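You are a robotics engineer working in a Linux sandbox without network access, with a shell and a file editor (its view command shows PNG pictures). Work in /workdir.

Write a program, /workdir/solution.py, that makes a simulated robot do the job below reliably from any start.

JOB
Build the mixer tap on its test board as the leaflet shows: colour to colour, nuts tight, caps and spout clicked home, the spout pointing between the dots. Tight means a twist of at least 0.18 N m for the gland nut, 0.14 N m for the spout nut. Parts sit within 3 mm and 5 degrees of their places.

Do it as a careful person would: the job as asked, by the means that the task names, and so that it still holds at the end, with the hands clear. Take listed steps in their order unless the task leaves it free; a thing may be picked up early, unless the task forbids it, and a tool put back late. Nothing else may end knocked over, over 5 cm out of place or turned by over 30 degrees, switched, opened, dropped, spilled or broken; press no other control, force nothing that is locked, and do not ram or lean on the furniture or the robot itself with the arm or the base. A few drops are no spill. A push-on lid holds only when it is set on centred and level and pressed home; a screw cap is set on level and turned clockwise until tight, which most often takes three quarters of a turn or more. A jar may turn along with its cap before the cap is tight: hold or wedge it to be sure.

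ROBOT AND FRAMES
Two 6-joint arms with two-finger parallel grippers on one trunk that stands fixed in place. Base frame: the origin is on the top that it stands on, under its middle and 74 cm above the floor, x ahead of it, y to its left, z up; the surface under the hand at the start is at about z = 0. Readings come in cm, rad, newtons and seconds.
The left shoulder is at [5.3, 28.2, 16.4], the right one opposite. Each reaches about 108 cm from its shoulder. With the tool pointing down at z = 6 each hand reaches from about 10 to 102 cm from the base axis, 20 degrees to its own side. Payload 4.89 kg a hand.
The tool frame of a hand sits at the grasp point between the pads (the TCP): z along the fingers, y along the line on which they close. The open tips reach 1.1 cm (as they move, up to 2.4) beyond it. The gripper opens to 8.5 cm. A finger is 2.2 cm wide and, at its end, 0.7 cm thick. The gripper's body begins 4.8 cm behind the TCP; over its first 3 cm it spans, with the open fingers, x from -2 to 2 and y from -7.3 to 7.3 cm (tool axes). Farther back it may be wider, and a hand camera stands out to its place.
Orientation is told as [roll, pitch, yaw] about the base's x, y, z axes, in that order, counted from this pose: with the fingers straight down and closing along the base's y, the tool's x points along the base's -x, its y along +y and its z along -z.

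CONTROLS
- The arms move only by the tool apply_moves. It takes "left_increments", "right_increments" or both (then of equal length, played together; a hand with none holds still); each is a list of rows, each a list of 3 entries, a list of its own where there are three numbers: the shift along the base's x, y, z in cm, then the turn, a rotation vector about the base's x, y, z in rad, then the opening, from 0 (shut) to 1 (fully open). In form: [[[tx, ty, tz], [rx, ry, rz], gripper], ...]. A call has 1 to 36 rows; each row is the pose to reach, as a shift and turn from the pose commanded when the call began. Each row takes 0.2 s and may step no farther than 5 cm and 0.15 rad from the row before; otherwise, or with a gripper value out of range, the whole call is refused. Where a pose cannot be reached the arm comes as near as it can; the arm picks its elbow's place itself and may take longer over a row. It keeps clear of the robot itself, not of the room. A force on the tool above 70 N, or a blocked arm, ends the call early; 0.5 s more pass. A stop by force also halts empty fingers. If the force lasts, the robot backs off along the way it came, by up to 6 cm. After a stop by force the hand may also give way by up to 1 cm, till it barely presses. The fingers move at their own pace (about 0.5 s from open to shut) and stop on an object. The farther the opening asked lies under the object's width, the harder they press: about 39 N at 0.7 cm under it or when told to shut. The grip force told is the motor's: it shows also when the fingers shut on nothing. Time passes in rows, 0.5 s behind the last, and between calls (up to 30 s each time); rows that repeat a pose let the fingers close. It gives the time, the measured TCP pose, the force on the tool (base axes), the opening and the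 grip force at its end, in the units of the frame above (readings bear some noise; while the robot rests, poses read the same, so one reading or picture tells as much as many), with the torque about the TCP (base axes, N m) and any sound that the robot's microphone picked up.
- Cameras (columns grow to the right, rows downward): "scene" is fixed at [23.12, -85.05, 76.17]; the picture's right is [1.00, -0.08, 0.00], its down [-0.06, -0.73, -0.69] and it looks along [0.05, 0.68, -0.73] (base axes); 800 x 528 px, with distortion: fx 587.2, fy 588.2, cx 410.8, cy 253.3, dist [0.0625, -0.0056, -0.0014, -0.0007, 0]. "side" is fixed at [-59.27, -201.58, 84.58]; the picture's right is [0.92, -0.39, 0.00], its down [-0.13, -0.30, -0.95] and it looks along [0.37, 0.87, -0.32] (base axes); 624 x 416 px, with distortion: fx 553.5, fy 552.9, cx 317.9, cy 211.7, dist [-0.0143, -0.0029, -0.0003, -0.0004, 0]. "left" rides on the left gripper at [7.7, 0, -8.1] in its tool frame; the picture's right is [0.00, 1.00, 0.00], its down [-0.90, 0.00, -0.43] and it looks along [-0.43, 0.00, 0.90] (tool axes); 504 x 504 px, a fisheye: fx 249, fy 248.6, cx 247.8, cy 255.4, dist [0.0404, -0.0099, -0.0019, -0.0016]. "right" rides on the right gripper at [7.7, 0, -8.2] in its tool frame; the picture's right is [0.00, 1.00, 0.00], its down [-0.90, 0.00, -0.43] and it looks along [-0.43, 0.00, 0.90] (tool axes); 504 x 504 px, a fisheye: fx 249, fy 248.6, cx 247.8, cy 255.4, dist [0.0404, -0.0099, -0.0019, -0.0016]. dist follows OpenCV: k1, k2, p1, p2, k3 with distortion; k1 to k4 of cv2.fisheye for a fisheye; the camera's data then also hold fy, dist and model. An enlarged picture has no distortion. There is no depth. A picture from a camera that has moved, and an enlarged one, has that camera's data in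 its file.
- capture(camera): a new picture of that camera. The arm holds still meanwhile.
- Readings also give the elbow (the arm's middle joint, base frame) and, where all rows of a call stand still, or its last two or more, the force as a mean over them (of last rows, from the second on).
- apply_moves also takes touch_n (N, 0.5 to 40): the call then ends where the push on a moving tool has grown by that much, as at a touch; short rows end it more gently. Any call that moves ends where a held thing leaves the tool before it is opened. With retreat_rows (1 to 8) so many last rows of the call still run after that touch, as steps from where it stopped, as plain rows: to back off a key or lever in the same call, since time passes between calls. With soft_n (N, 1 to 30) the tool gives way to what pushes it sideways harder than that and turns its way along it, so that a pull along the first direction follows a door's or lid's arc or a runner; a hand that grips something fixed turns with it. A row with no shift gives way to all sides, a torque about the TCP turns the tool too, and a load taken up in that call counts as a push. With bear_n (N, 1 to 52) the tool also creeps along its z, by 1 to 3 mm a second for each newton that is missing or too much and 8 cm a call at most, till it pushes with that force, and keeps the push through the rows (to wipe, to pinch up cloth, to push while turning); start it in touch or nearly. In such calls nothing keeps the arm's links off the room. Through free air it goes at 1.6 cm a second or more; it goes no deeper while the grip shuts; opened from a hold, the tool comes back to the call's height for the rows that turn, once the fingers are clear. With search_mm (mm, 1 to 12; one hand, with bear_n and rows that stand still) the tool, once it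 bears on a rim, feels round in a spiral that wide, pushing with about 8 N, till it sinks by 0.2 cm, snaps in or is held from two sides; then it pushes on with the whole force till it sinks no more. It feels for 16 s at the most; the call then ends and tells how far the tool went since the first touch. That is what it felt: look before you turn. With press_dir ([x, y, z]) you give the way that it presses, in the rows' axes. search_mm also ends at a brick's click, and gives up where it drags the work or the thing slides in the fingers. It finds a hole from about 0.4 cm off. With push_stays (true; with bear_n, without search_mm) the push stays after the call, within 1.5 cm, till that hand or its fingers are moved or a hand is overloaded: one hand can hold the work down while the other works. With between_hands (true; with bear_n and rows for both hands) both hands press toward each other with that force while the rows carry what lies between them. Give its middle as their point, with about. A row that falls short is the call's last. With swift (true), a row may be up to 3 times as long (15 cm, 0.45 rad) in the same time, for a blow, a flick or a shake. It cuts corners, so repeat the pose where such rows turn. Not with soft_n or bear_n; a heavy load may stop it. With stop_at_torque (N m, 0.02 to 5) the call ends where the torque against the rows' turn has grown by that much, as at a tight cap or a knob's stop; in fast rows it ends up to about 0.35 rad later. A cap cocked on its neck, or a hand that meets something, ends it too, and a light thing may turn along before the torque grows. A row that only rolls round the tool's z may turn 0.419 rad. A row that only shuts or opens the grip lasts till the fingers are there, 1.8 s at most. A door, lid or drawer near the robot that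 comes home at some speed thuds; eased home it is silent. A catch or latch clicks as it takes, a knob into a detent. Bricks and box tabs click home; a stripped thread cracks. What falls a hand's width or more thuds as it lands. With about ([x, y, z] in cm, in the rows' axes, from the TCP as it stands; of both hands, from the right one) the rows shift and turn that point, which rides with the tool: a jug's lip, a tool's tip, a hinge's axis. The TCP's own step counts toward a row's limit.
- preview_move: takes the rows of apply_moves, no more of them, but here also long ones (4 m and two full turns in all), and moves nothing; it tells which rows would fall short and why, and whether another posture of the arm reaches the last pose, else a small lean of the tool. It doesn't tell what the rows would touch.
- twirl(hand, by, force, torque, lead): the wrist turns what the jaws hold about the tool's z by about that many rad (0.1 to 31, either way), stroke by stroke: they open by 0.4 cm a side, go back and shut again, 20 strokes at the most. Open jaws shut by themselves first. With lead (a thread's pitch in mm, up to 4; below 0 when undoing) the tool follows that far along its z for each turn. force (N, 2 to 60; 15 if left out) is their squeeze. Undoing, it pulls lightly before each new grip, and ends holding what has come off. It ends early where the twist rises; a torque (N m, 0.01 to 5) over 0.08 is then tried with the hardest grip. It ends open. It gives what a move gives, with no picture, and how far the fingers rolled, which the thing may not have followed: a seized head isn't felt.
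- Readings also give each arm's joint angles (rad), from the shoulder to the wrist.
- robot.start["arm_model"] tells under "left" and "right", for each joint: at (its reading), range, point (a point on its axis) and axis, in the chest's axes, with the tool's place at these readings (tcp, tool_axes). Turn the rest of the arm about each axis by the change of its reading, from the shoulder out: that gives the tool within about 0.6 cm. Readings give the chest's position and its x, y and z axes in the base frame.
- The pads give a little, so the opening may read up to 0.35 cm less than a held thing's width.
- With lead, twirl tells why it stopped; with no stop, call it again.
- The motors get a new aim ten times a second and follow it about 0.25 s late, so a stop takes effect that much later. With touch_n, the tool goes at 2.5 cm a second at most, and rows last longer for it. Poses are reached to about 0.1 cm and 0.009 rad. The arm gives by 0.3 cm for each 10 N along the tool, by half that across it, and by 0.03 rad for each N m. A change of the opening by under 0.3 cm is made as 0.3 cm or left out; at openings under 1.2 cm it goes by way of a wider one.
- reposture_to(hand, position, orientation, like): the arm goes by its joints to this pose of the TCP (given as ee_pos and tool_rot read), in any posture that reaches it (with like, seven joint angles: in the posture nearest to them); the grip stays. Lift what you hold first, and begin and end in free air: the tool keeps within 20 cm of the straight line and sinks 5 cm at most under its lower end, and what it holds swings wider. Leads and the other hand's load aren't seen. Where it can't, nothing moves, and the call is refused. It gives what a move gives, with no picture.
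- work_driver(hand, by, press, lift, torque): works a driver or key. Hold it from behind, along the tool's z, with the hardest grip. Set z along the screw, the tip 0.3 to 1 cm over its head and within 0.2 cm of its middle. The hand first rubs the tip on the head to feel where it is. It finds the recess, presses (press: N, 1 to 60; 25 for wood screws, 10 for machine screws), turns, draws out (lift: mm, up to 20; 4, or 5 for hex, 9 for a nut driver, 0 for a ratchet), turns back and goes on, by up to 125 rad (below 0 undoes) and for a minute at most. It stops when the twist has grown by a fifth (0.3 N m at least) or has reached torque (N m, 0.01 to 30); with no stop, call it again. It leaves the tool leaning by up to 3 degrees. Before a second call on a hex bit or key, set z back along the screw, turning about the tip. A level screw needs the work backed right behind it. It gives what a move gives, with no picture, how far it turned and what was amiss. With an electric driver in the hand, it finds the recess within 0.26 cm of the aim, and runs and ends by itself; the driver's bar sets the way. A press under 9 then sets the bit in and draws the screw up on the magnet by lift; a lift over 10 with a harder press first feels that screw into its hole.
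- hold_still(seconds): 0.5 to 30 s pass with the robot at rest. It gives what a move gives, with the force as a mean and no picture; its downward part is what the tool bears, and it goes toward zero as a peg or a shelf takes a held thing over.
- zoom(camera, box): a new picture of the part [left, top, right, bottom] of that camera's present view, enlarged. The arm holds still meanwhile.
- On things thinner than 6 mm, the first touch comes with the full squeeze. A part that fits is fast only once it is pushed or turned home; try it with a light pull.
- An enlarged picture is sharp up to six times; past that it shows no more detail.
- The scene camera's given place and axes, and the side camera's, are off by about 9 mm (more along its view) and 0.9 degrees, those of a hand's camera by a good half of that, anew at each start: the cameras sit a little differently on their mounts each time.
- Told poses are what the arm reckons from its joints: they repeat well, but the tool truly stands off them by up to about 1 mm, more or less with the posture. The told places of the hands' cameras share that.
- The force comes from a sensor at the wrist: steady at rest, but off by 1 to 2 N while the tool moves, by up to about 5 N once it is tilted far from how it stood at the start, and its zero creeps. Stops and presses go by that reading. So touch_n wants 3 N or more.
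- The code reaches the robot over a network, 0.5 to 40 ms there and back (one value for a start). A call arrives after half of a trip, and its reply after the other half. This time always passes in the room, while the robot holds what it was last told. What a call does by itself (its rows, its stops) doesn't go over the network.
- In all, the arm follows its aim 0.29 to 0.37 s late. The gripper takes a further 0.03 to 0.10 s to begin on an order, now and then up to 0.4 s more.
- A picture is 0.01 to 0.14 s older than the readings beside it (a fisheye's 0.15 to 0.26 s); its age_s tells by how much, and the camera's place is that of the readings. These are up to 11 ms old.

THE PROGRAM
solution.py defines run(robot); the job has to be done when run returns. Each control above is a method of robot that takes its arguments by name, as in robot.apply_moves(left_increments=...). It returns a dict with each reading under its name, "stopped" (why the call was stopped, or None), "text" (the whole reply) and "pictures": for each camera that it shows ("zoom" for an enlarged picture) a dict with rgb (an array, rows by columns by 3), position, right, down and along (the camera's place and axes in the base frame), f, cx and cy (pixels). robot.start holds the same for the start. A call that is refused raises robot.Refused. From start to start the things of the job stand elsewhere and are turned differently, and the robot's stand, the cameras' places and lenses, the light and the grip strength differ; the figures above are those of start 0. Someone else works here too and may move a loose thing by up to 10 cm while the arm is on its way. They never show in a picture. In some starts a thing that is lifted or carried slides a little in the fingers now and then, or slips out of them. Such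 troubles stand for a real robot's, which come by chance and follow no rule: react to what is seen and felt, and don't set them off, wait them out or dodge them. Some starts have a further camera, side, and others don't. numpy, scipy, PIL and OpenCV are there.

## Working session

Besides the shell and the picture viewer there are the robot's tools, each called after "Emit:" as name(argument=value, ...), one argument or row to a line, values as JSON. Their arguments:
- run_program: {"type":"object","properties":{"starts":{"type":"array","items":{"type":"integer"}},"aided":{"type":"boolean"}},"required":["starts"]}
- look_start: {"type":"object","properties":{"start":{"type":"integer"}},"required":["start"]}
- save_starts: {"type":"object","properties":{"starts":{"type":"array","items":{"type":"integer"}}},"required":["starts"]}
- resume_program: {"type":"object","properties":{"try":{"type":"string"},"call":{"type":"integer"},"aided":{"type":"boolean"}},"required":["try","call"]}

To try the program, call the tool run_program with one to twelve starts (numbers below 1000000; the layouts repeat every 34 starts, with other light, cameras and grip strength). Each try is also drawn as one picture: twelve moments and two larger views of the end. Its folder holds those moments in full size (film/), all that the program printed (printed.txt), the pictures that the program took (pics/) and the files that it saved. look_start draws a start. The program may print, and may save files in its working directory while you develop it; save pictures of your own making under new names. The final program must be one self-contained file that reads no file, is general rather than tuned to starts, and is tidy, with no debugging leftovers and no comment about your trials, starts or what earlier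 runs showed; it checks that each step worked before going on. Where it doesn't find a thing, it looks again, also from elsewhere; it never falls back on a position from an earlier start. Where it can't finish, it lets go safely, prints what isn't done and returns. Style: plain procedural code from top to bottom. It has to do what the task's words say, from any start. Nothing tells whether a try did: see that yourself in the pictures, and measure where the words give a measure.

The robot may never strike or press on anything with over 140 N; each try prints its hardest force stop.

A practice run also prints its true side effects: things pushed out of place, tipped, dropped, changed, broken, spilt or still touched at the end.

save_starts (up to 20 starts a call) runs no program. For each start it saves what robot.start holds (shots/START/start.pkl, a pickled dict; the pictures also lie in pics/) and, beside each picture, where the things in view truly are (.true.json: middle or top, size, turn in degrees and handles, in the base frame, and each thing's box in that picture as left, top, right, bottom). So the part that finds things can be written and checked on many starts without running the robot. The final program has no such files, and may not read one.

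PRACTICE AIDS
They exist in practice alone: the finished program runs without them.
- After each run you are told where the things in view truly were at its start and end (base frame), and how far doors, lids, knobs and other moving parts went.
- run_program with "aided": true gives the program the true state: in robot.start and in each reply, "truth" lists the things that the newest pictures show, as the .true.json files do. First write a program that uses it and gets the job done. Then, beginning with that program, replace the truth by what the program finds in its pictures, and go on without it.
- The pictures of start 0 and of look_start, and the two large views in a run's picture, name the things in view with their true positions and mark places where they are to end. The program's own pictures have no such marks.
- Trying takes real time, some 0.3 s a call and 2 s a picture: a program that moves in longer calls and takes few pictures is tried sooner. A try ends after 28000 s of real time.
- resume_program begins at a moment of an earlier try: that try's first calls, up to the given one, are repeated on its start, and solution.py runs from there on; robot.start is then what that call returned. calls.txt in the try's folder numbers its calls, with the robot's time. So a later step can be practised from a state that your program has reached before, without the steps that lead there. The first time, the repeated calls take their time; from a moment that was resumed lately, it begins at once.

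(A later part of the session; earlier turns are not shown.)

```bash
cd /workdir && cat src/f_find.py src/i_run.py; sed -n 1,400p src/h_build.py
```

```text
# ---------------------------------------------------------------- finding things

# the circles (radius, height) by which each standing thing is first noticed from above
RINGS = {
    "board": [(1.2, 5.0), (0.5, 6.4)], "stand": [(2.6, 3.3)],
    "wall rose": [(2.8, 0.9), (1.8, 1.5), (1.3, 1.5)], "union seal": [(1.2, 0.8), (0.77, 0.8)],
    "mixer body": [(1.9, 5.3), (1.56, 6.2), (1.3, 6.2)], "cartridge": [(1.1, 3.0), (0.7, 4.4)],
    "gland nut": [(1.87, 1.5), (0.82, 1.5)], "spout bush": [(1.18, 3.1), (0.98, 3.1)],
    "spout ring": [(1.57, 0.8), (1.27, 0.8)], "spout nut": [(1.97, 2.0), (1.0, 2.0)],
    "valve cover": [(2.3, 0.9), (1.3, 2.0), (0.77, 2.0)], "cross lever": [(1.08, 1.8), (0.52, 1.8)],
    "index cap": [(0.95, 0.9)],
}
# the colours that each thing may show on circles (radius, height); the first is taken as its own
SWATCHES = {
    "board": [(0.95, 5.0, "brass"), (3.0, BOARD_TOP, "grey")], "stand": [(2.0, 3.3, "grey")],
    "wall rose": [(1.55, 1.5, "grey black")], "union seal": [(1.0, 0.8, "black")],
    "mixer body": [(1.42, 6.2, "brass wood")], "cartridge": [(1.0, 2.6, "red blue"), (0.2, 6.8, "brass wood")],
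    "gland nut": [(1.35, 1.45, "brass")], "spout bush": [(1.08, 3.1, "brass")],
    "spout ring": [(1.41, 0.7, "green")], "spout nut": [(1.5, 2.0, "grey black")],
    "valve cover": [(1.03, 2.0, "grey black")], "cross lever": [(0.8, 1.8, "grey black")],
    "index cap": [(0.7, 1.1, "red blue"), (0.25, 1.1, "red blue")],
}
# red less green and green less blue, as shares of the brightness
HUES = {"red": (0.56, 0.1), "blue": (-0.12, -0.28), "green": (-0.48, 0.42), "brass": (0.18, 0.4),
        "wood": (0.15, 0.25), "grey": (0.02, 0.05)}
GRAIN = 1 / 12  # cm for each pixel of a view from above


def colours_at(picture, pose, points):
    """The names of the colours that the picture shows at these points of a thing."""
    shades = sample(picture["rgb"], project(picture, points @ pose[1].T + pose[0])[None])[0].astype(float)
    hues = -np.diff(shades) / (shades.max(1, keepdims=True) + 10)
    names = np.array(list(HUES))[cdist(hues, list(HUES.values())).argmin(1)]
    dark = shades.max(1) < 0.5 * np.median(picture["rgb"][::8, ::8].max(2))
    return np.where((names == "grey") & dark, "black", names).tolist()


def colour_at(picture, pose, points):
    names = colours_at(picture, pose, points)
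    return max(names, key=names.count)


def band_votes(picture, pose):
    """Above zero where the mixer body shows its blue band along its x axis and its red one against it."""
    eye, votes = chain(inverse(pose), camera(picture))[0], 0
    for end in (1, -1):
        band = np.vstack([circle(1.92, z) for z in (2.4, 2.6, 2.8)])
        facing = (band * [1, 1, 0]) @ (eye - end * SPAN * X) > 1.92 ** 2
        names = np.array(colours_at(picture, pose, band + end * SPAN * X))[facing]
        votes += end * (sum(names == "blue") - sum(names == "red"))
    return votes


def ring_map(field, radius):
    """How well a circle of this radius fits about each pixel of an edge field."""
    reach = int(radius / GRAIN) + 3
    y, x = np.mgrid[-reach:reach + 1, -reach:reach + 1]
    band = np.exp(-(np.hypot(x, y) - radius / GRAIN) ** 2)
    waves = np.cos(2 * np.arctan2(y, x)), np.sin(2 * np.arctan2(y, x))
    return sum(cv2.filter2D(field[..., i] / (field[..., 2] + 20), -1, band * waves[i] / band.sum()) for i in (0, 1))


def candidates(picture, kinds):
    """Yields (kind, place) wherever the picture shows the circles of one of these kinds."""
    size = int(2.3 * picture["half"] / GRAIN)
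    corner = picture["at"][:2] - size * GRAIN / 2
    square = np.float32([(0, 0), (size, 0), (size, size), (0, size)])
    fields = {}
    for height in {z for kind in kinds for _, z in RINGS[kind]}:
        pixels = project(picture, np.c_[corner + square * GRAIN, np.full(4, height)])
        view = cv2.warpPerspective(picture["rgb"], cv2.getPerspectiveTransform(np.float32(pixels), square),
                                   (size, size), borderMode=cv2.BORDER_REPLICATE)
        fields[height] = edge_field(view, 0.8)
    for kind in kinds:
        fits = np.mean([ring_map(fields[z], radius) for radius, z in RINGS[kind]], 0)
        peaks = np.argwhere((fits == cv2.dilate(fits, np.ones((25, 25)))) & (fits > 0.33))
        for row, column in sorted(peaks, key=lambda peak: -fits[tuple(peak)])[:12]:
            yield kind, np.r_[corner + GRAIN * np.array([column, row]), 0]


def sightings(picture, kinds):
    """The things of these kinds that the picture seems to show."""
    found = []
    for kind, place in candidates(picture, kinds):
        shape, pose = SHAPES[kind], (place, EYE)
        swatches = SWATCHES[kind] + [(RINGS[kind][0][0] + 1.5, 0, "wood brass")] * (kind != "board")
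        colours = [colour_at(picture, pose, circle(radius, z)) for radius, z, _ in swatches]
        if (in_sight(picture, place + circle(*RINGS[kind][0])).mean() < 0.8
                or any(colour not in allowed for colour, (_, _, allowed) in zip(colours, swatches))):
            continue
        if len(shape) > 1:
            pose = refine(shape, spin_match(shape, pose, picture), [picture], turns=(Z,))[0]
        pose, fit = slide_match(shape, pose, picture, 0.3)
        if kind == "mixer body" and band_votes(picture, pose) < 0:
            pose = chain(pose, HALF_TURN)
        if fit > 0.55:
            proof = (fit - 0.4) * len(outline(shape, pose, picture)[0]) ** 0.5
            found.append({"kind": kind, "shape": shape, "pose": pose, "colour": colours[0], "fit": fit,
                          "eye": camera(picture)[0], "proof": proof})
    return found


def hidden(eye, point, solids):
    """Whether the line of sight through the point down to the table meets one of the solids."""
    line = np.linspace(eye + (point - eye) * eye[2] / (eye[2] - point[2]), eye, 150)
    return bool(solids) and gaps(np.c_[line, np.full(len(line), 0.5)], solids).min() < 0


def add_things(found):
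    """Adds the sightings, the surest first, that nothing already known accounts for."""
    for thing in sorted(found, key=lambda thing: -thing["proof"]):
        solids = S["fixtures"] + [one for known in S["things"] for one in solids_of(known["shape"], known["pose"])]
        if not hidden(thing["eye"], thing["pose"][0] + RINGS[thing["kind"]][0][1] * Z, solids):
            S["things"].append(thing)


def run(robot):
    begin(robot)
    done = 0
    if survey():
        while done < len(STEPS) and do_step(*STEPS[done]):
            done += 1
            for lever in known("cross lever"):
                if lever.get("fitted"):
                    square_lever(lever)
    for hand in SIDE:
        park(hand)
    if done < len(STEPS):
        print("Not fitted:", ", ".join(kind for kind, _, _ in STEPS[done:]))
    else:
        print("The tap is built.")


# ---------------------------------------------------------------- fitting a part

# over, base: the shape that marks the part's place, and the height of its foot; the rest are heights of the part's
# foot: entry where it meets the tap, caught where it can no longer fall off, seat where it ends.
# fingers, press: the gap and the force with which the finger tips press it home.
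Place = namedtuple("Place", "over base entry caught seat fingers press")
PLACES = {
    "wall rose": Place("union", BOARD_TOP, 6.4, 2.1, 1.8, 2.9, 15),
    "union seal": Place("union", BOARD_TOP, 6.4, 6.2, 5.0, 1.6, 25),
    "mixer body": Place("union", BOARD_TOP, 6.4, 3.9, 3.6, 1.4, 30),
    "cartridge": Place("end column", 3.6, 9.8, 9.58, 7.0, 0.0, 32),
    "gland nut": Place("end column", 3.6, 14.0, 9.9, 9.2, None, None),
    "spout bush": Place("middle column", 3.6, 9.8, 9.62, 7.4, 1.0, 38),
    "spout ring": Place("spout bush", 7.4, 10.6, 10.42, 9.8, 2.5, 15),
    "spout nut": Place("spout bush", 7.4, 10.6, 9.9, 9.2, None, None),
    "valve cover": Place("gland nut", 9.2, 14.0, 9.8, 9.5, 1.6, 15),
    "cross lever": Place("stem", 7.0, 14.0, 11.8, 11.5, 1.1, 15),
    "index cap": Place("stem", 7.0, 14.0, 13.75, 13.4, 0.0, 50),
    "spout": Place("spout nut", 9.2, 11.2, 8.9, 8.17, None, None),
}
# the leaflet's order: each part, its side (red 1, middle 0, blue -1) and, where it matters, its colour
STEPS = [
    ("wall rose", 1, None), ("wall rose", -1, None), ("union seal", 1, None), ("union seal", -1, None),
    ("mixer body", 0, None), ("cartridge", 1, "red"), ("cartridge", -1, "blue"),
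    ("gland nut", 1, None), ("gland nut", -1, None), ("spout bush", 0, None), ("spout ring", 0, None),
    ("spout nut", 0, None), ("valve cover", 1, None), ("valve cover", -1, None),
    ("cross lever", 1, None), ("cross lever", -1, None), ("index cap", 1, "red"), ("index cap", -1, "blue"),
    ("spout", 0, None),
]
# how far the hand may lean while it fits these parts
STEEPEST = {"mixer body": 0.3, "union seal": 0.3, "index cap": 0.3, "cartridge": 0.3, "spout": 0.8}
PUSH_FITS = ("union seal", "cartridge", "spout bush", "index cap")
FIRST_PUSHES = {"cartridge": 20, "spout bush": 20, "index cap": 3}  # N, while the part is still held
TWISTS = {"gland nut": 0.3, "spout nut": 0.25}  # N m, safely over what counts as tight


def planned_seat(kind, side):
    yaw = PI if kind == "spout" else -S["red side"] * PI / 2
    return on_board(0, side * S["red side"] * SPAN, PLACES[kind].seat, yaw)


def tool_for(seat, hold, height):
    """The tool pose that has the held part over its seat, with its foot at this height."""
    return chain((np.r_[seat[0][:2], height], seat[1]), inverse(hold))


def best_spin(hand, kind, seat, hold, parking):
    """The turn of the part about its axis that leaves the hand most room at the seat; None if none does."""
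    count = {"mixer body": 1, "spout": 1, "cross lever": 2}.get(kind, 24)
    spins = [(np.zeros(3), turn(2 * PI * k / count * Z)) for k in range(count)]
    heights = PLACES[kind].caught, PLACES[kind].entry + 2
    tools = [tool_for(chain(seat, spin), hold, height) for height in heights for spin in spins]
    free = pose_clearance(hand, tools, GRIPS[kind].open, obstacles(hand, on_axis(seat), parking)).reshape(2, -1).min(0)
    merits = [min(room, 2) - 0.3 * abs(polar(hand, tool)[5]) - 9 * (room < 0.1) for room, tool in zip(free, tools)]
    return spins[np.argmax(merits)] if free.max() >= 0.1 else None


def on_axis(seat):
    """The body and the parts that are fitted on the same axis as this seat."""
    return [thing for thing in S["things"] if thing.get("fitted")
            and (thing["kind"] == "mixer body" or length((thing["pose"][0] - seat[0])[:2]) < 1)]


def spin_to_carry(hand, thing, grasp, seat, parking):
    """The best spin at the seat for a thing in this grasp; None if there is no way to fetch it and carry it there."""
    kind, hold, hover = thing["kind"], chain(inverse(grasp), thing["pose"]), hover_over(thing, grasp)
    spin = best_spin(hand, kind, seat, hold, parking)
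    if not spin or not has_route(hand, S["aim"][hand], hover, GRIPS[kind].open, obstacles(hand, (), parking)):
        return None
    S["load"][hand] = balls_of(solids_of(thing["shape"], hold)) + [0, 0, 0, 0.25]
    goal = tool_for(chain(seat, spin), hold, PLACES[kind].entry + 1.5)
    clear = has_route(hand, hover, goal, GRIPS[kind].width, obstacles(hand, [thing], parking))
    S["load"][hand] = np.zeros((0, 4))
    return spin if clear else None


def can_work(hand, seat, parking):
    """Whether the hand can come straight down over the seat."""
    solids = obstacles(hand, on_axis(seat), parking)
    return any(has_route(hand, S["aim"][hand], (seat[0] + 8 * Z, axes), 2, solids)
               for axes in uprights_at(hand, seat[0]))


def plans(things, seat, failed=()):
    """Yields the ways to bring one of these things to the seat, the easiest first: (thing, hand, way to grasp it,
    spin at the seat, parking of the other hand). Ways like those that have failed count as harder."""
    options = []
    for hand in SIDE if things else ():
        if not can_swing(hand, swung_to(hand, 40, 0), swung_to(hand, 40, 2), solids_of(things[0]["shape"], seat)):
            continue  # the part would shut this arm in, where it is in the other's way
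        away = length(S["aim"][hand][0] - seat[0]) > length(S["aim"][OTHER[hand]][0] - seat[0])
        for rank, parking in enumerate(parkings(OTHER[hand])):
            if not can_work(hand, seat, parking):
                continue
            ways = [(merit, thing, way) for thing in things for merit, way in grasp_options(hand, thing, parking)
                    if abs(way[1]) <= STEEPEST.get(thing["kind"], 0.5)]
            for merit, thing, way in ways:
                doubt = sum(0.15 + 0.3 * (abs(wrap(way[0] - yaw)) < 0.5) for other, yaw in failed if other == hand)
                merit += min(thing["fit"], 0.7) - 0.25 * away - 0.05 * rank - doubt
                options.append((merit, thing, hand, way, parking))
            if max([merit for merit, _, _ in ways], default=0) > 1 and rank > 0:
                break
    for _, thing, hand, way, parking in sorted(options, key=lambda option: -option[0])[:200]:
        spin = spin_to_carry(hand, thing, grasp_pose(thing, *way), seat, parking)
        if spin:
            yield thing, hand, way, spin, parking


def choose(things, seat, failed):
    """The first plan that the arms can follow, with the other hand parked for it; or None."""
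    for thing, hand, way, spin, parking in islice(plans(things, seat, failed), 40):
        if park(OTHER[hand], [parking]):
            grasp = grasp_pose(thing, *way)
            if S["jaws"][hand] != GRIPS[thing["kind"]].open:
                set_jaws(hand, GRIPS[thing["kind"]].open)
            if way_to(hand, hover_over(thing, grasp), grasp):
                return thing, hand, way, spin
    return None


def out_of_reach(first):
    """The loose parts of the steps from this one on that couldn't be fetched once the tap has grown to their turn."""
    things, stuck = S["things"], []
    for index, (kind, side, colour) in list(enumerate(STEPS))[first:]:
        used = {earlier for earlier, _, _ in STEPS[:index]} - {kind}
        S["things"] = [thing for thing in things if thing["kind"] not in used]
        S["things"] += [{"kind": earlier, "shape": SHAPES[earlier], "pose": planned_seat(earlier, end), "fitted": True}
                        for earlier, end, _ in STEPS[:index]]
        if side < 1 or colour:
            stuck += [thing for thing in loose(kind, colour)
                      if tilt(thing["pose"]) < 0.1 and not next(plans([thing], planned_seat(kind, side)), None)]
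    S["things"] = things
    return stuck


def lay_out(first):
    """Moves the parts that would come to be out of reach to free spots, while that can still be done."""
    for _ in range(3):
        for hand in SIDE:
            park(hand)
        if not any([move_aside(thing) for thing in out_of_reach(first) if thing["kind"] != "spout"]):
            break


def measured_seat(hand, kind, seat, axes):
    """The seat as close pictures of the tap show it; None if they don't."""
    place, found = PLACES[kind], []
    for along in (SPAN, -SPAN) if kind == "mixer body" else (0,):
        shape, foot = SHAPES[place.over], np.r_[seat[0][:2], place.base] + along * seat[1][:, 0]
        picture = look_down_on(hand, foot + height_of(shape) * Z, 2.7, axes)
        if picture is None:
            return None
        pose, fit = slide_match(shape, (foot, EYE), picture, 0.5)
        if fit < 0.3:
            return None
        found.append(refine(shape, pose, [picture])[0][0])
    axes = turn(heading(found[0] - found[1]) * Z) if len(found) > 1 else seat[1]
    return np.r_[np.mean(found, 0)[:2], place.seat], axes


def still_held(hand, thing):
    """Checks that the thing is in the fingers, and notes how a picture shows it to sit there."""
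    hold, fit = swing_seen(hand, thing) if thing["kind"] == "spout" else hold_seen(hand, thing)
    S["slipped"] |= fit < 0.2 and S["reading"][hand + "_grip_force"] < 0.7
    if not holding(hand) or fit < 0.2:
        return holding(hand) and thing["kind"] in SOFT
    thing["hold"] = hold
    top = chain(hold, (height_of(thing["shape"]) * Z, EYE))[0][2]
    S["slipped"] |= thing["kind"] == "union seal" and top > tip_reach(finger_gap(hand)) + 0.1
    return not S["slipped"]


def set_on(hand, thing, seat, offsets):
    """Lowers the held part onto the tap, at one offset after the other, till it is caught. Tells whether it is."""
    place = PLACES[thing["kind"]]
    lowest = 5.7 if thing["kind"] == "union seal" else place.seat - 0.3
    height = place.entry
    for offset in offsets:
        aim = shifted(seat, offset)
        straight(hand, tool_for(aim, thing["hold"], height + 0.3), 0.7)
        straight(hand, tool_for(aim, thing["hold"], lowest), 0.15, touch_n=4)
        height = chain(told_pose(hand), thing["hold"])[0][2]
        if height > place.caught:
            height = place.caught - 0.15 + push(hand, tool_for(aim, thing["hold"], place.caught - 0.15)[0][2], 10)
        if height <= place.caught or S["slipped"]:
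            return not S["slipped"]
        straight(hand, tool_for(aim, thing["hold"], height + 0.3), 0.3)
    straight(hand, tool_for(seat, thing["hold"], place.entry + 1.5), 0.5)
    return False


def tighten(hand, thing):
    """Screws the held nut on till the twist has risen to what it needs. Tells whether it did."""
    rise(hand, -0.1)
    tight = False
    for _ in range(3):
        stop = act("twirl", hand=hand, by=24, force=20, torque=TWISTS[thing["kind"]], lead=1.5)["stopped"]
        tight = "rose to the torque" in (stop or "")
        if tight:
            break
    S["aim"][hand], S["jaws"][hand] = told_pose(hand), finger_gap(hand)
    return tight


def click_home(hand, spout, seat):
    """Swings the held spout round as its seat asks and pushes it down. Tells whether it has clicked."""
    now = chain(S["aim"][hand], spout["hold"])
    goal = np.r_[seat[0][:2], now[0][2]], seat[1]
    if length(rotvec(now[1] @ goal[1].T)) > 0.02:
        follow(hand, [chain(blend(now, goal, share), inverse(spout["hold"])) for share in np.linspace(0, 1, 30)])
    push(hand, tool_for(seat, spout["hold"], seat[0][2] - 2)[0][2], 20 if "snap" in S["heard"] else 56)
    return "snap" in S["heard"]


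def press_home(hand, thing, seat, slack):
    """Presses on the part with the finger tips. Tells whether they came down to where its top belongs."""
    place = PLACES[thing["kind"]]
    top = np.r_[seat[0][:2], place.seat + height_of(thing["shape"]) + tip_reach(place.fingers)]
    set_jaws(hand, place.fingers)
    rises = place.entry - place.seat + 1.5, max(thing["pose"][0][2] - place.seat, 0) + 1.2
    if not any(travel(hand, (top + up * Z, axes)) for up, axes in product(rises, uprights_at(hand, top))):
        return False
    hover = S["aim"][hand]
    straight(hand, (top, hover[1]), 0.2, touch_n=3)
    short = push(hand, top[2], place.press)
    if thing["kind"] in SOFT:
        set_jaws(hand, place.fingers + 1.5)
    straight(hand, hover, 1.0)
    return abs(short) < slack


def seated(hand, thing, seat, slack):
    """Measures the fitted part from two sides and tells whether it is at its seat."""
    expected = {**thing, "pose": seat}
    pictures = views_of(hand, *focus_of(expected), 2)
    if len(pictures) < 2:
        return False
    pose, fit = measure(expected, pictures, 0.4)
    turned_by = length(rotvec(pose[1] @ seat[1].T))
    return fit > 0.3 and length(pose[0] - seat[0]) < slack + 0.07 and turned_by < 0.07


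def deliver(hand, thing, seat):
    """Carries the held part to its seat and sets it on, or else puts it back. Tells whether it is on."""
    for offsets in ([0], [0, *circle(0.12, 0)[::4]], circle(0.25, 0)[2::4]):
        if not (holding(hand) and travel(hand, tool_for(seat, thing["hold"], PLACES[thing["kind"]].entry + 1.5))
                and still_held(hand, thing)):
            break
        if set_on(hand, thing, seat, offsets):
            return True
    put_back(hand, thing)
    return False


def rests_on(thing, seat):
    """Whether the loose part rests squarely on its seat, so that it only has to be fixed there."""
    askew = thing["kind"] in ("mixer body", "cross lever") and abs(thing["pose"][1][:, 0] @ seat[1][:, 1]) > 0.06
    return tilt(thing["pose"]) < 0.1 and length((thing["pose"][0] - seat[0])[:2]) < 0.3 and not askew


def take_on_tap(hand, thing):
    """Takes hold of a part that sits on the tap; of a nut or the spout squarely from above. Tells whether it did."""
    set_jaws(hand, GRIPS[thing["kind"]].open)
    if thing["kind"] == "cross lever":
        grasps = [grasp_pose(thing, *way) for _, way in sorted(grasp_options(hand, thing, None), reverse=True)[:4]]
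    elif thing["kind"] == "spout":
        grasps = [grasp_pose(thing, 0)]
    else:
        grasps = [grasp_pose(thing, heading(-axes[:, 0])) for axes in uprights_at(hand, thing["pose"][0])]
    for grasp in grasps:
        if travel(hand, hover_over(thing, grasp, 3)) and straight(hand, grasp, 0.4, touch_n=5):
            set_jaws(hand, GRIPS[thing["kind"]].shut)
            take_hold(hand, thing)
            return True
    return False


def secure(hand, thing, seat, slack):
    """Fixes a part that has been set on the tap, and lets go. Tells whether it sits within slack of its seat."""
    kind, place, fixed = thing["kind"], PLACES[thing["kind"]], True
    if S["held"][hand] and not place.press:
        off_axis = length(thing["hold"][0][:2]) > 0.15 or thing["hold"][1][2, 2] > -0.999
        if off_axis if kind in TWISTS else thing["hold"][1][2, 2] > -0.98:
            let_go(hand, thing)
            for picture in views_of(hand, *focus_of(thing), 1) if kind == "spout" else ():
                thing["pose"] = spin_match(thing["shape"], (np.r_[seat[0][:2], thing["pose"][0][2]], EYE), picture)
    if not (place.press or S["held"][hand] or take_on_tap(hand, thing)):
        return False
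    if kind in TWISTS:
        fixed = tighten(hand, thing)
    elif kind == "spout":
        seat = seat[0], planned_seat(kind, 0)[1]
        fixed = click_home(hand, thing, seat)
    elif S["held"][hand] and kind in FIRST_PUSHES:
        push(hand, tool_for(seat, thing["hold"], place.seat)[0][2], FIRST_PUSHES[kind])
    if S["held"][hand]:
        let_go(hand, thing)
    if kind in PUSH_FITS:
        fixed = press_home(hand, thing, seat, slack)
    if fixed and not seated(hand, thing, seat, slack):
        fixed = bool(place.press) and press_home(hand, thing, seat, slack) and seated(hand, thing, seat, slack)
    if fixed:
        thing.update(pose=seat, fitted=True)
    return fixed


def fit_part(hand, thing, seat, origin, taken):
    """Sets a part that has been taken on its seat and fixes it. Where it wasn't taken, or that goes wrong, finds
    the part again, and fixes it if it has come to rest on its seat."""
    if not (taken and deliver(hand, thing, seat) and secure(hand, thing, seat, 0.2)):
        thing = look_round(hand, thing, origin)
        if thing and rests_on(thing, seat):
            secure(hand, thing, seat, 0.3)


def square_lever(lever):
    """Turns a fitted lever back in line with the body, where a picture shows that it has swivelled on its stem."""
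    arms, seat = lever["shape"][1:], lever["pose"]
    hand = nearest_hands(seat[0])[0]
    for _ in range(2):
        picture = look_down_on(hand, *focus_of(lever), S["aim"][hand][1])
        if picture is None:
            return
        guesses = [(seat[0], turn(yaw * Z) @ seat[1]) for yaw in np.arange(-20, 21) * 0.025]
        pose, fit = best_match(arms, guesses, picture, 0.15)
        if fit < 0.3 or length(rotvec(pose[1] @ seat[1].T)) < 0.04:
            return
        lever["pose"] = seat[0], pose[1]
        if take_on_tap(hand, lever):
            straight(hand, tool_for(seat, lever["hold"], seat[0][2]), settle=SETTLE)
            let_go(hand, lever)
            rise(hand, 2)
        lever["pose"] = seat


def raise_spout(spout):
    """Takes the fallen spout from the side and stands it in the tap. Tells whether there was a way."""
    origin, grip, riser = place_of(spout), GRIPS["spout"], spout["pose"][1][:, 2]
    grasps = [grasp for _, grasp, _ in side_grasps(spout, 0, 0) if -0.9 < grasp[1][:, 0] @ riser < -0.65]
    for yaw, hand, grasp in product((PI, 2.3, -2.3, 1.5, -1.5), nearest_hands(origin), grasps):
        seat = on_board(0, 0, PLACES["spout"].seat, yaw)
        for parking in parkings(OTHER[hand]):
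            if (pose_clearance(hand, [grasp], grip.open, obstacles(hand, [spout], parking))[0] > 0.1
                    and spin_to_carry(hand, spout, grasp, seat, parking) and park(OTHER[hand], [parking])
                    and way_to(hand, hover_over(spout, grasp), grasp)):
                set_jaws(hand, grip.open)
                seat = measured_seat(hand, "spout", seat, S["aim"][hand][1])
                if seat:
                    fit_part(hand, spout, seat, origin, take_as_it_lies(hand, spout, grasp, grip.shut))
                return True
    return False


def make_room(things):
    """Brings one of these parts to where it can be taken, or else moves a neighbour that is in the way."""
    movable = [thing for thing in things if thing["kind"] != "spout" or tilt(thing["pose"]) > 0.1]
    return (any(raise_spout(thing) for thing in movable if thing["kind"] == "spout")
            or any(map(move_aside, movable)) or any(map(nudge, movable))
            or any(map(move_aside, neighbours(things[0]))))


def do_step(kind, side, colour):
    """Fetches a part and fits it, starting over where that goes wrong. Tells whether it is fitted."""
    planned, tries, S["heard"], S["shifts"] = planned_seat(kind, side), [], "", 0
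    if kind == "mixer body":
        lay_out(STEPS.index((kind, side, colour)) + 1)
    for _ in range(14):
        if not (loose(kind, colour) or search(kind, colour)):
            return False
        choice = choose([thing for thing in loose(kind, colour) if tilt(thing["pose"]) < 0.1], planned, tries)
        if choice:
            thing, hand, way, spin = choice
            tries.append((hand, way[0]))
            hold, origin = chain(inverse(grasp_pose(thing, *way)), thing["pose"]), place_of(thing)
            yaw = heading(-tool_for(chain(planned, spin), hold, 0)[1][:, 0])
            seat = measured_seat(hand, kind, planned, upright(yaw))
            if seat:
                fit_part(hand, thing, chain(seat, spin), origin, pick(hand, thing, way))
        elif not make_room(loose(kind, colour)):
            return False
        if any(thing["kind"] == kind for thing in on_axis(planned)):
            return True
        if kind == "spout" and "snap" in S["heard"]:
            break
    return False
```

View /workdir/pics/m.jpg

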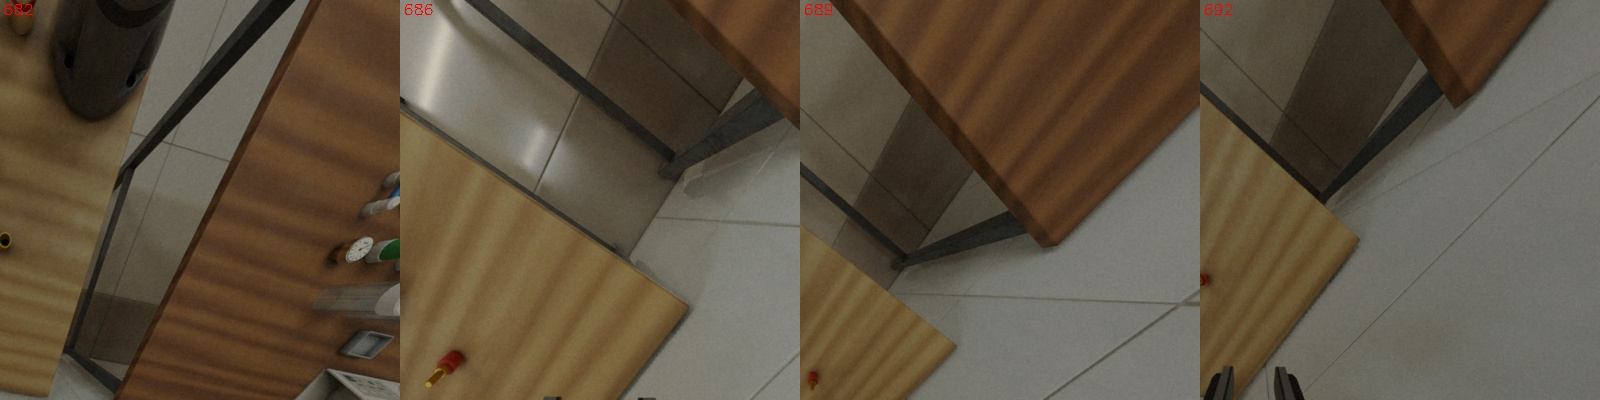

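```bash
cd /workdir && ls runs/072_start200; cat runs/072_start200/printed.txt; tail -30 runs/072_start200/calls.txt | cut -c1-200; ls runs/072_start200/pics | tail -8
```

```text
calls.txt
film
film.png
pics
printed.txt
solution.py
Not fitted: mixer body, cartridge, cartridge, gland nut, gland nut, spout bush, spout ring, spout nut, valve cover, valve cover, cross lever, cross lever, index cap, index cap, spout
607 1200.9 s apply_moves
608 1200.9 s zoom
609 1201.0 s preview_move
610 1203.5 s apply_moves
611 1203.5 s zoom
612 1203.5 s preview_move
613 1207.6 s apply_moves
614 1207.6 s zoom
615 1214.7 s preview_move
616 1219.8 s apply_moves
617 1224.8 s apply_moves
618 1229.9 s apply_moves
619 1233.2 s apply_moves
620 1244.6 s preview_move
621 1247.7 s apply_moves
622 1247.7 s zoom
623 1247.8 s zoom
624 1247.8 s zoom
625 1247.8 s zoom
626 1249.0 s preview_move
627 1254.3 s apply_moves
628 1254.3 s zoom
629 1254.5 s preview_move
630 1258.0 s apply_moves
631 1258.0 s zoom
632 1258.0 s preview_move
633 1261.9 s apply_moves
634 1261.9 s zoom
635 1291.9 s preview_move
636 1297.0 s apply_moves
682_zoom.json
682_zoom.png
686_zoom.json
686_zoom.png
689_zoom.json
689_zoom.png
692_zoom.json
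692_zoom.png
```

```bash
cd /workdir && cat src/c_vision.py | sed -n 1,173p; grep -n "def views_of" -A28 src/*.py
```

```text
# ---------------------------------------------------------------- measuring in pictures

def camera(picture):
    return chain(picture["told"], S["fix"][picture["hand"]])


def project(picture, points):
    eye, axes = camera(picture)
    seen = (points - eye) @ axes
    return seen[..., :2] / np.maximum(seen[..., 2:], 1e-3) * picture["f"] + picture["centre"]


def sample(image, pixels):
    """The image's values at an array (m, n, 2) of pixel positions; zero outside it."""
    return cv2.remap(image, np.clip(pixels, -9, 9999).astype(np.float32), None, cv2.INTER_LINEAR)


def edge_field(image, blur):
    """Per pixel, the colour gradient squared: its two double-angle components and its size."""
    smooth = cv2.GaussianBlur(image.astype(np.float32), (0, 0), blur)
    gx, gy = (cv2.Sobel(smooth, -1, i, 1 - i, scale=blur / 8) for i in (1, 0))
    xx, yy, xy = (gx * gx).sum(2), (gy * gy).sum(2), (gx * gy).sum(2)
    return np.dstack([xx - yy, 2 * xy, xx + yy])


def edges_of(picture, blur):
    blur = round(2 * max(blur, 1.0)) / 2
    if blur not in picture["edges"]:
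        picture["edges"][blur] = edge_field(picture["rgb"], blur)
    return picture["edges"][blur]


def tip_reach(gap):
    """How far the finger tips stand beyond the TCP at this gap."""
    return 2.42 - 5.715 + np.sqrt(5.715 ** 2 - (gap / 2 - 0.64) ** 2)


def in_sight(picture, points):
    """Which points lie inside the picture and are not behind the gripper."""
    pixels = project(picture, points)
    free = ((pixels > 3) & (pixels < len(picture["rgb"]) - 4)).all(-1)
    eye = S["mount"][picture["hand"]][0]
    rays = (points - picture["tool"][0]) @ picture["tool"][1] - eye
    for face in (1.2, 0.0, -1.2):
        share = (face - eye[0]) / np.minimum(rays[..., 0], -1e-6)
        wide, deep = abs(eye[1] + share * rays[..., 1]), eye[2] + share * rays[..., 2]
        back = tip_reach(picture["gap"]) + 0.1 - deep
        thick = 1.7 + 1.5 * np.maximum(back - 3.5, 0)
        finger = (back > 0) & (wide > picture["gap"] / 2 - 0.08) & (wide < picture["gap"] / 2 + thick)
        free &= ~((share < 1) & (finger | (deep < -3)))
    return free


def outline(shape, pose, picture, spacing=0.12):
    """Points and directions of the shape's edges that this picture can show."""
    eye = chain(inverse(pose), camera(picture))[0]
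    points, tangents = [], []
    for piece in shape:
        origin, axes = piece["pose"]
        view = (eye - origin) @ axes
        for (r, z), (r2, z2) in zip(piece["profile"], np.roll(piece["profile"], -1, 0)):
            if r > 0 and piece["creases"]:
                angle = np.linspace(0, 2 * PI, int(2 * PI * r / spacing) + 4, endpoint=False)
                spoke = np.c_[np.cos(angle), np.sin(angle), 0 * angle]
                points.append((r * spoke + z * Z) @ axes.T + origin)
                tangents.append(np.cross(Z, spoke) @ axes.T)
            if z2 - z > 0.3 and r > 0:
                grazing = (r + (r2 - r) * (view[2] - z) / (z2 - z)) / (length(view[:2]) + 1e-9)
                for sign in (-1, 1) if abs(grazing) < 1 else ():
                    spoke = turn(Z * (heading(view) + sign * np.arccos(grazing)))[:, 0]
                    line = np.linspace(r * spoke + z * Z, r2 * spoke + z2 * Z, int((z2 - z) / spacing) + 3)
                    points.append(line[1:-1] @ axes.T + origin)
                    tangents.append(unit(line[2:] - line[:-2]) @ axes.T)
    points, tangents = np.vstack(points), np.vstack(tangents)
    steps = np.cumsum(np.linspace(0.06, 0.25, 44))
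    rays = points[:, None] + unit(eye - points)[:, None] * steps[:, None]
    visible = in_sight(picture, points @ pose[1].T + pose[0])
    for piece in shape:
        local = (rays[visible] - piece["pose"][0]) @ piece["pose"][1]
        rows, columns = piece["inside"].shape
        row = np.clip(local[..., 2] * 50 + 2.5, 0, rows - 1).astype(int)
        column = np.minimum(np.hypot(local[..., 0], local[..., 1]) * 50 + 0.5, columns - 1).astype(int)
        visible[visible] = ~piece["inside"][row, column].any(1)
    return points[visible], tangents[visible]


def drawn(picture, pose, points, tangents):
    """Where an outline falls in the picture, and its normals there."""
    pixels = project(picture, points @ pose[1].T + pose[0])
    along = unit(project(picture, (points + 0.01 * tangents) @ pose[1].T + pose[0]) - pixels)
    return pixels, along[:, ::-1] * [1, -1]


def across(field, normals):
    """The part of the sampled edge field that lies across the outline, less the part along it."""
    nx, ny = normals.T
    return field[..., 0] * (nx * nx - ny * ny) + field[..., 1] * 2 * nx * ny


def slide_match(shape, pose, picture, reach, plane=(X, Y)):
    """Slides the shape in a plane to where its outline fits best. Gives that pose and the fit, 0 to 1."""
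    scale = picture["f"] / length(pose[0] - camera(picture)[0])
    while True:
        step = max(reach / 14, 1 / scale)
        points, tangents = outline(shape, pose, picture)
        if len(points) < 20:
            return pose, 0.0
        normals = drawn(picture, pose, points, tangents)[1]
        grid = np.arange(-np.ceil(reach / step), np.ceil(reach / step) + 1) * step
        shifts = (grid[:, None, None] * plane[0] + grid[:, None] * plane[1]).reshape(-1, 3)
        pixels = project(picture, points @ pose[1].T + pose[0] + shifts[:, None])
        field = sample(edges_of(picture, 0.45 * step * scale), pixels)
        fits = (across(field, normals) / (field[..., 2] + 12)).mean(1)
        pose = shifted(pose, shifts[fits.argmax()])
        if step * scale < 1.6:
            return pose, float(fits.max())
        reach = 2.5 * step


def best_match(shape, guesses, picture, reach, plane=(X, Y)):
    return max((slide_match(shape, guess, picture, reach, plane) for guess in guesses), key=lambda match: match[1])


def spin_match(shape, pose, picture):
    """Turns the shape about the upright through its origin to where its outline fits best."""
    yaws = np.arange(-PI / 12, PI / 12, 0.015)
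    trials = []
    for sector in np.arange(12) * PI / 6:
        points, tangents = outline(shape, (pose[0], turn(sector * Z) @ pose[1]), picture, 0.25)
        for axes in turn((sector + yaws)[:, None] * Z) @ pose[1] if len(points) else ():
            pixels, normals = drawn(picture, (pose[0], axes), points, tangents)
            field = sample(edges_of(picture, 1.5), pixels[None])
            trials.append(((across(field, normals) / (field[..., 2] + 12) - 0.15).sum(), axes))
    return pose[0], max(trials, key=lambda trial: trial[0], default=pose)[1]


def nearest_edges(field, pixels, normals, window):
    """For each outline pixel, the offset along its normal to the edge beside it, and that edge's weight."""
    offsets = np.arange(-window - 0.5, window + 0.6, 0.5)
    strip = sample(field, pixels + offsets[:, None, None] * normals)
    strength = cv2.GaussianBlur(np.sqrt(np.maximum(across(strip, normals), 0)), (1, 5), 0)
    low, mid, high = strength[:-2], strength[1:-1], strength[2:]
    peaks = mid * ((mid >= low) & (mid > high))
    best = (peaks / (1 + (offsets[1:-1, None] / window * 1.5) ** 2)).argmax(0), np.arange(len(pixels))
    fraction = (high - low)[best] / np.maximum(2 * (2 * mid - low - high)[best], 1e-6)
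    return offsets[1:-1][best[0]] + 0.5 * np.clip(fraction, -1, 1), peaks[best] ** 2 / (peaks[best] ** 2 + 30)


def refine(shape, pose, pictures, shifts=(X, Y), turns=(), windows=(5, 3, 2)):
    """Fits the shape's outline to the pictures' edges, free along and about the given directions."""
    freedoms = np.array([np.r_[v, 0, 0, 0] for v in shifts] + [np.r_[0, 0, 0, v] for v in turns])
    fields = [edges_of(picture, 1.0) for picture in pictures]
    for window in windows:
        outlines = [outline(shape, pose, picture, 0.08) for picture in pictures]
        if min(len(points) for points, _ in outlines) < 20:
            return pose, 0.0
        for _ in range(4):
            slopes, errors, weights = [], [], []
            for picture, field, (points, tangents) in zip(pictures, fields, outlines):
                pixels, normals = drawn(picture, pose, points, tangents)
                error, weight = nearest_edges(field, pixels, normals, window)
                arms = points @ pose[1].T
                moves = freedoms[:, None, :3] + np.cross(freedoms[:, None, 3:], arms)
                slopes.append(((project(picture, pose[0] + arms + 1e-4 * moves) - pixels) * normals).sum(2).T * 1e4)
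                errors.append(error)
                weights.append(weight / (1 + (2 * error / window) ** 2))
            slope, error, weight = np.vstack(slopes), np.concatenate(errors), np.concatenate(weights)
            normal = (slope.T * weight) @ slope + 100 * np.eye(len(freedoms))
            change = np.linalg.solve(normal, slope.T @ (weight * error)) @ freedoms
            pose = pose[0] + change[:3], turn(change[3:]) @ pose[1]
    return pose, float(min(weight.mean() for weight in weights))


src/e_move.py:190:def views_of(hand, point, half, count):
src/e_move.py-191-    """Up to so many pictures of the point: one from above, the others aslant from different sides."""
src/e_move.py-192-    above = look_down_on(hand, point, half, uprights_at(hand, point)[0])
src/e_move.py-193-    pictures, start = [above] if above else [], S["aim"][hand]
src/e_move.py-194-    steps = circle(max(6.5, half), 0)[[2, 18, 10, 22, 6, 14, 0, 4, 8, 12, 16, 20]] @ start[1].T
src/e_move.py-195-    for step in np.vstack([steps + Z, 1.3 * steps + 8 * Z]):
src/e_move.py-196-        if not 0 < len(pictures) < count:
src/e_move.py-197-            break
src/e_move.py-198-        pose = shifted(start, step)
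src/e_move.py-199-        if min(length((picture["tool"][0] - pose[0])[:2]) for picture in pictures) > 6 and travel(hand, pose):
src/e_move.py-200-            picture = look(hand, point, half)
src/e_move.py-201-            if in_sight(picture, point + circle(0.4 * half, 0)).mean() > 0.7:
src/e_move.py-202-                pictures.append(picture)
src/e_move.py-203-    return pictures
src/e_move.py-204-
src/e_move.py-205-
```

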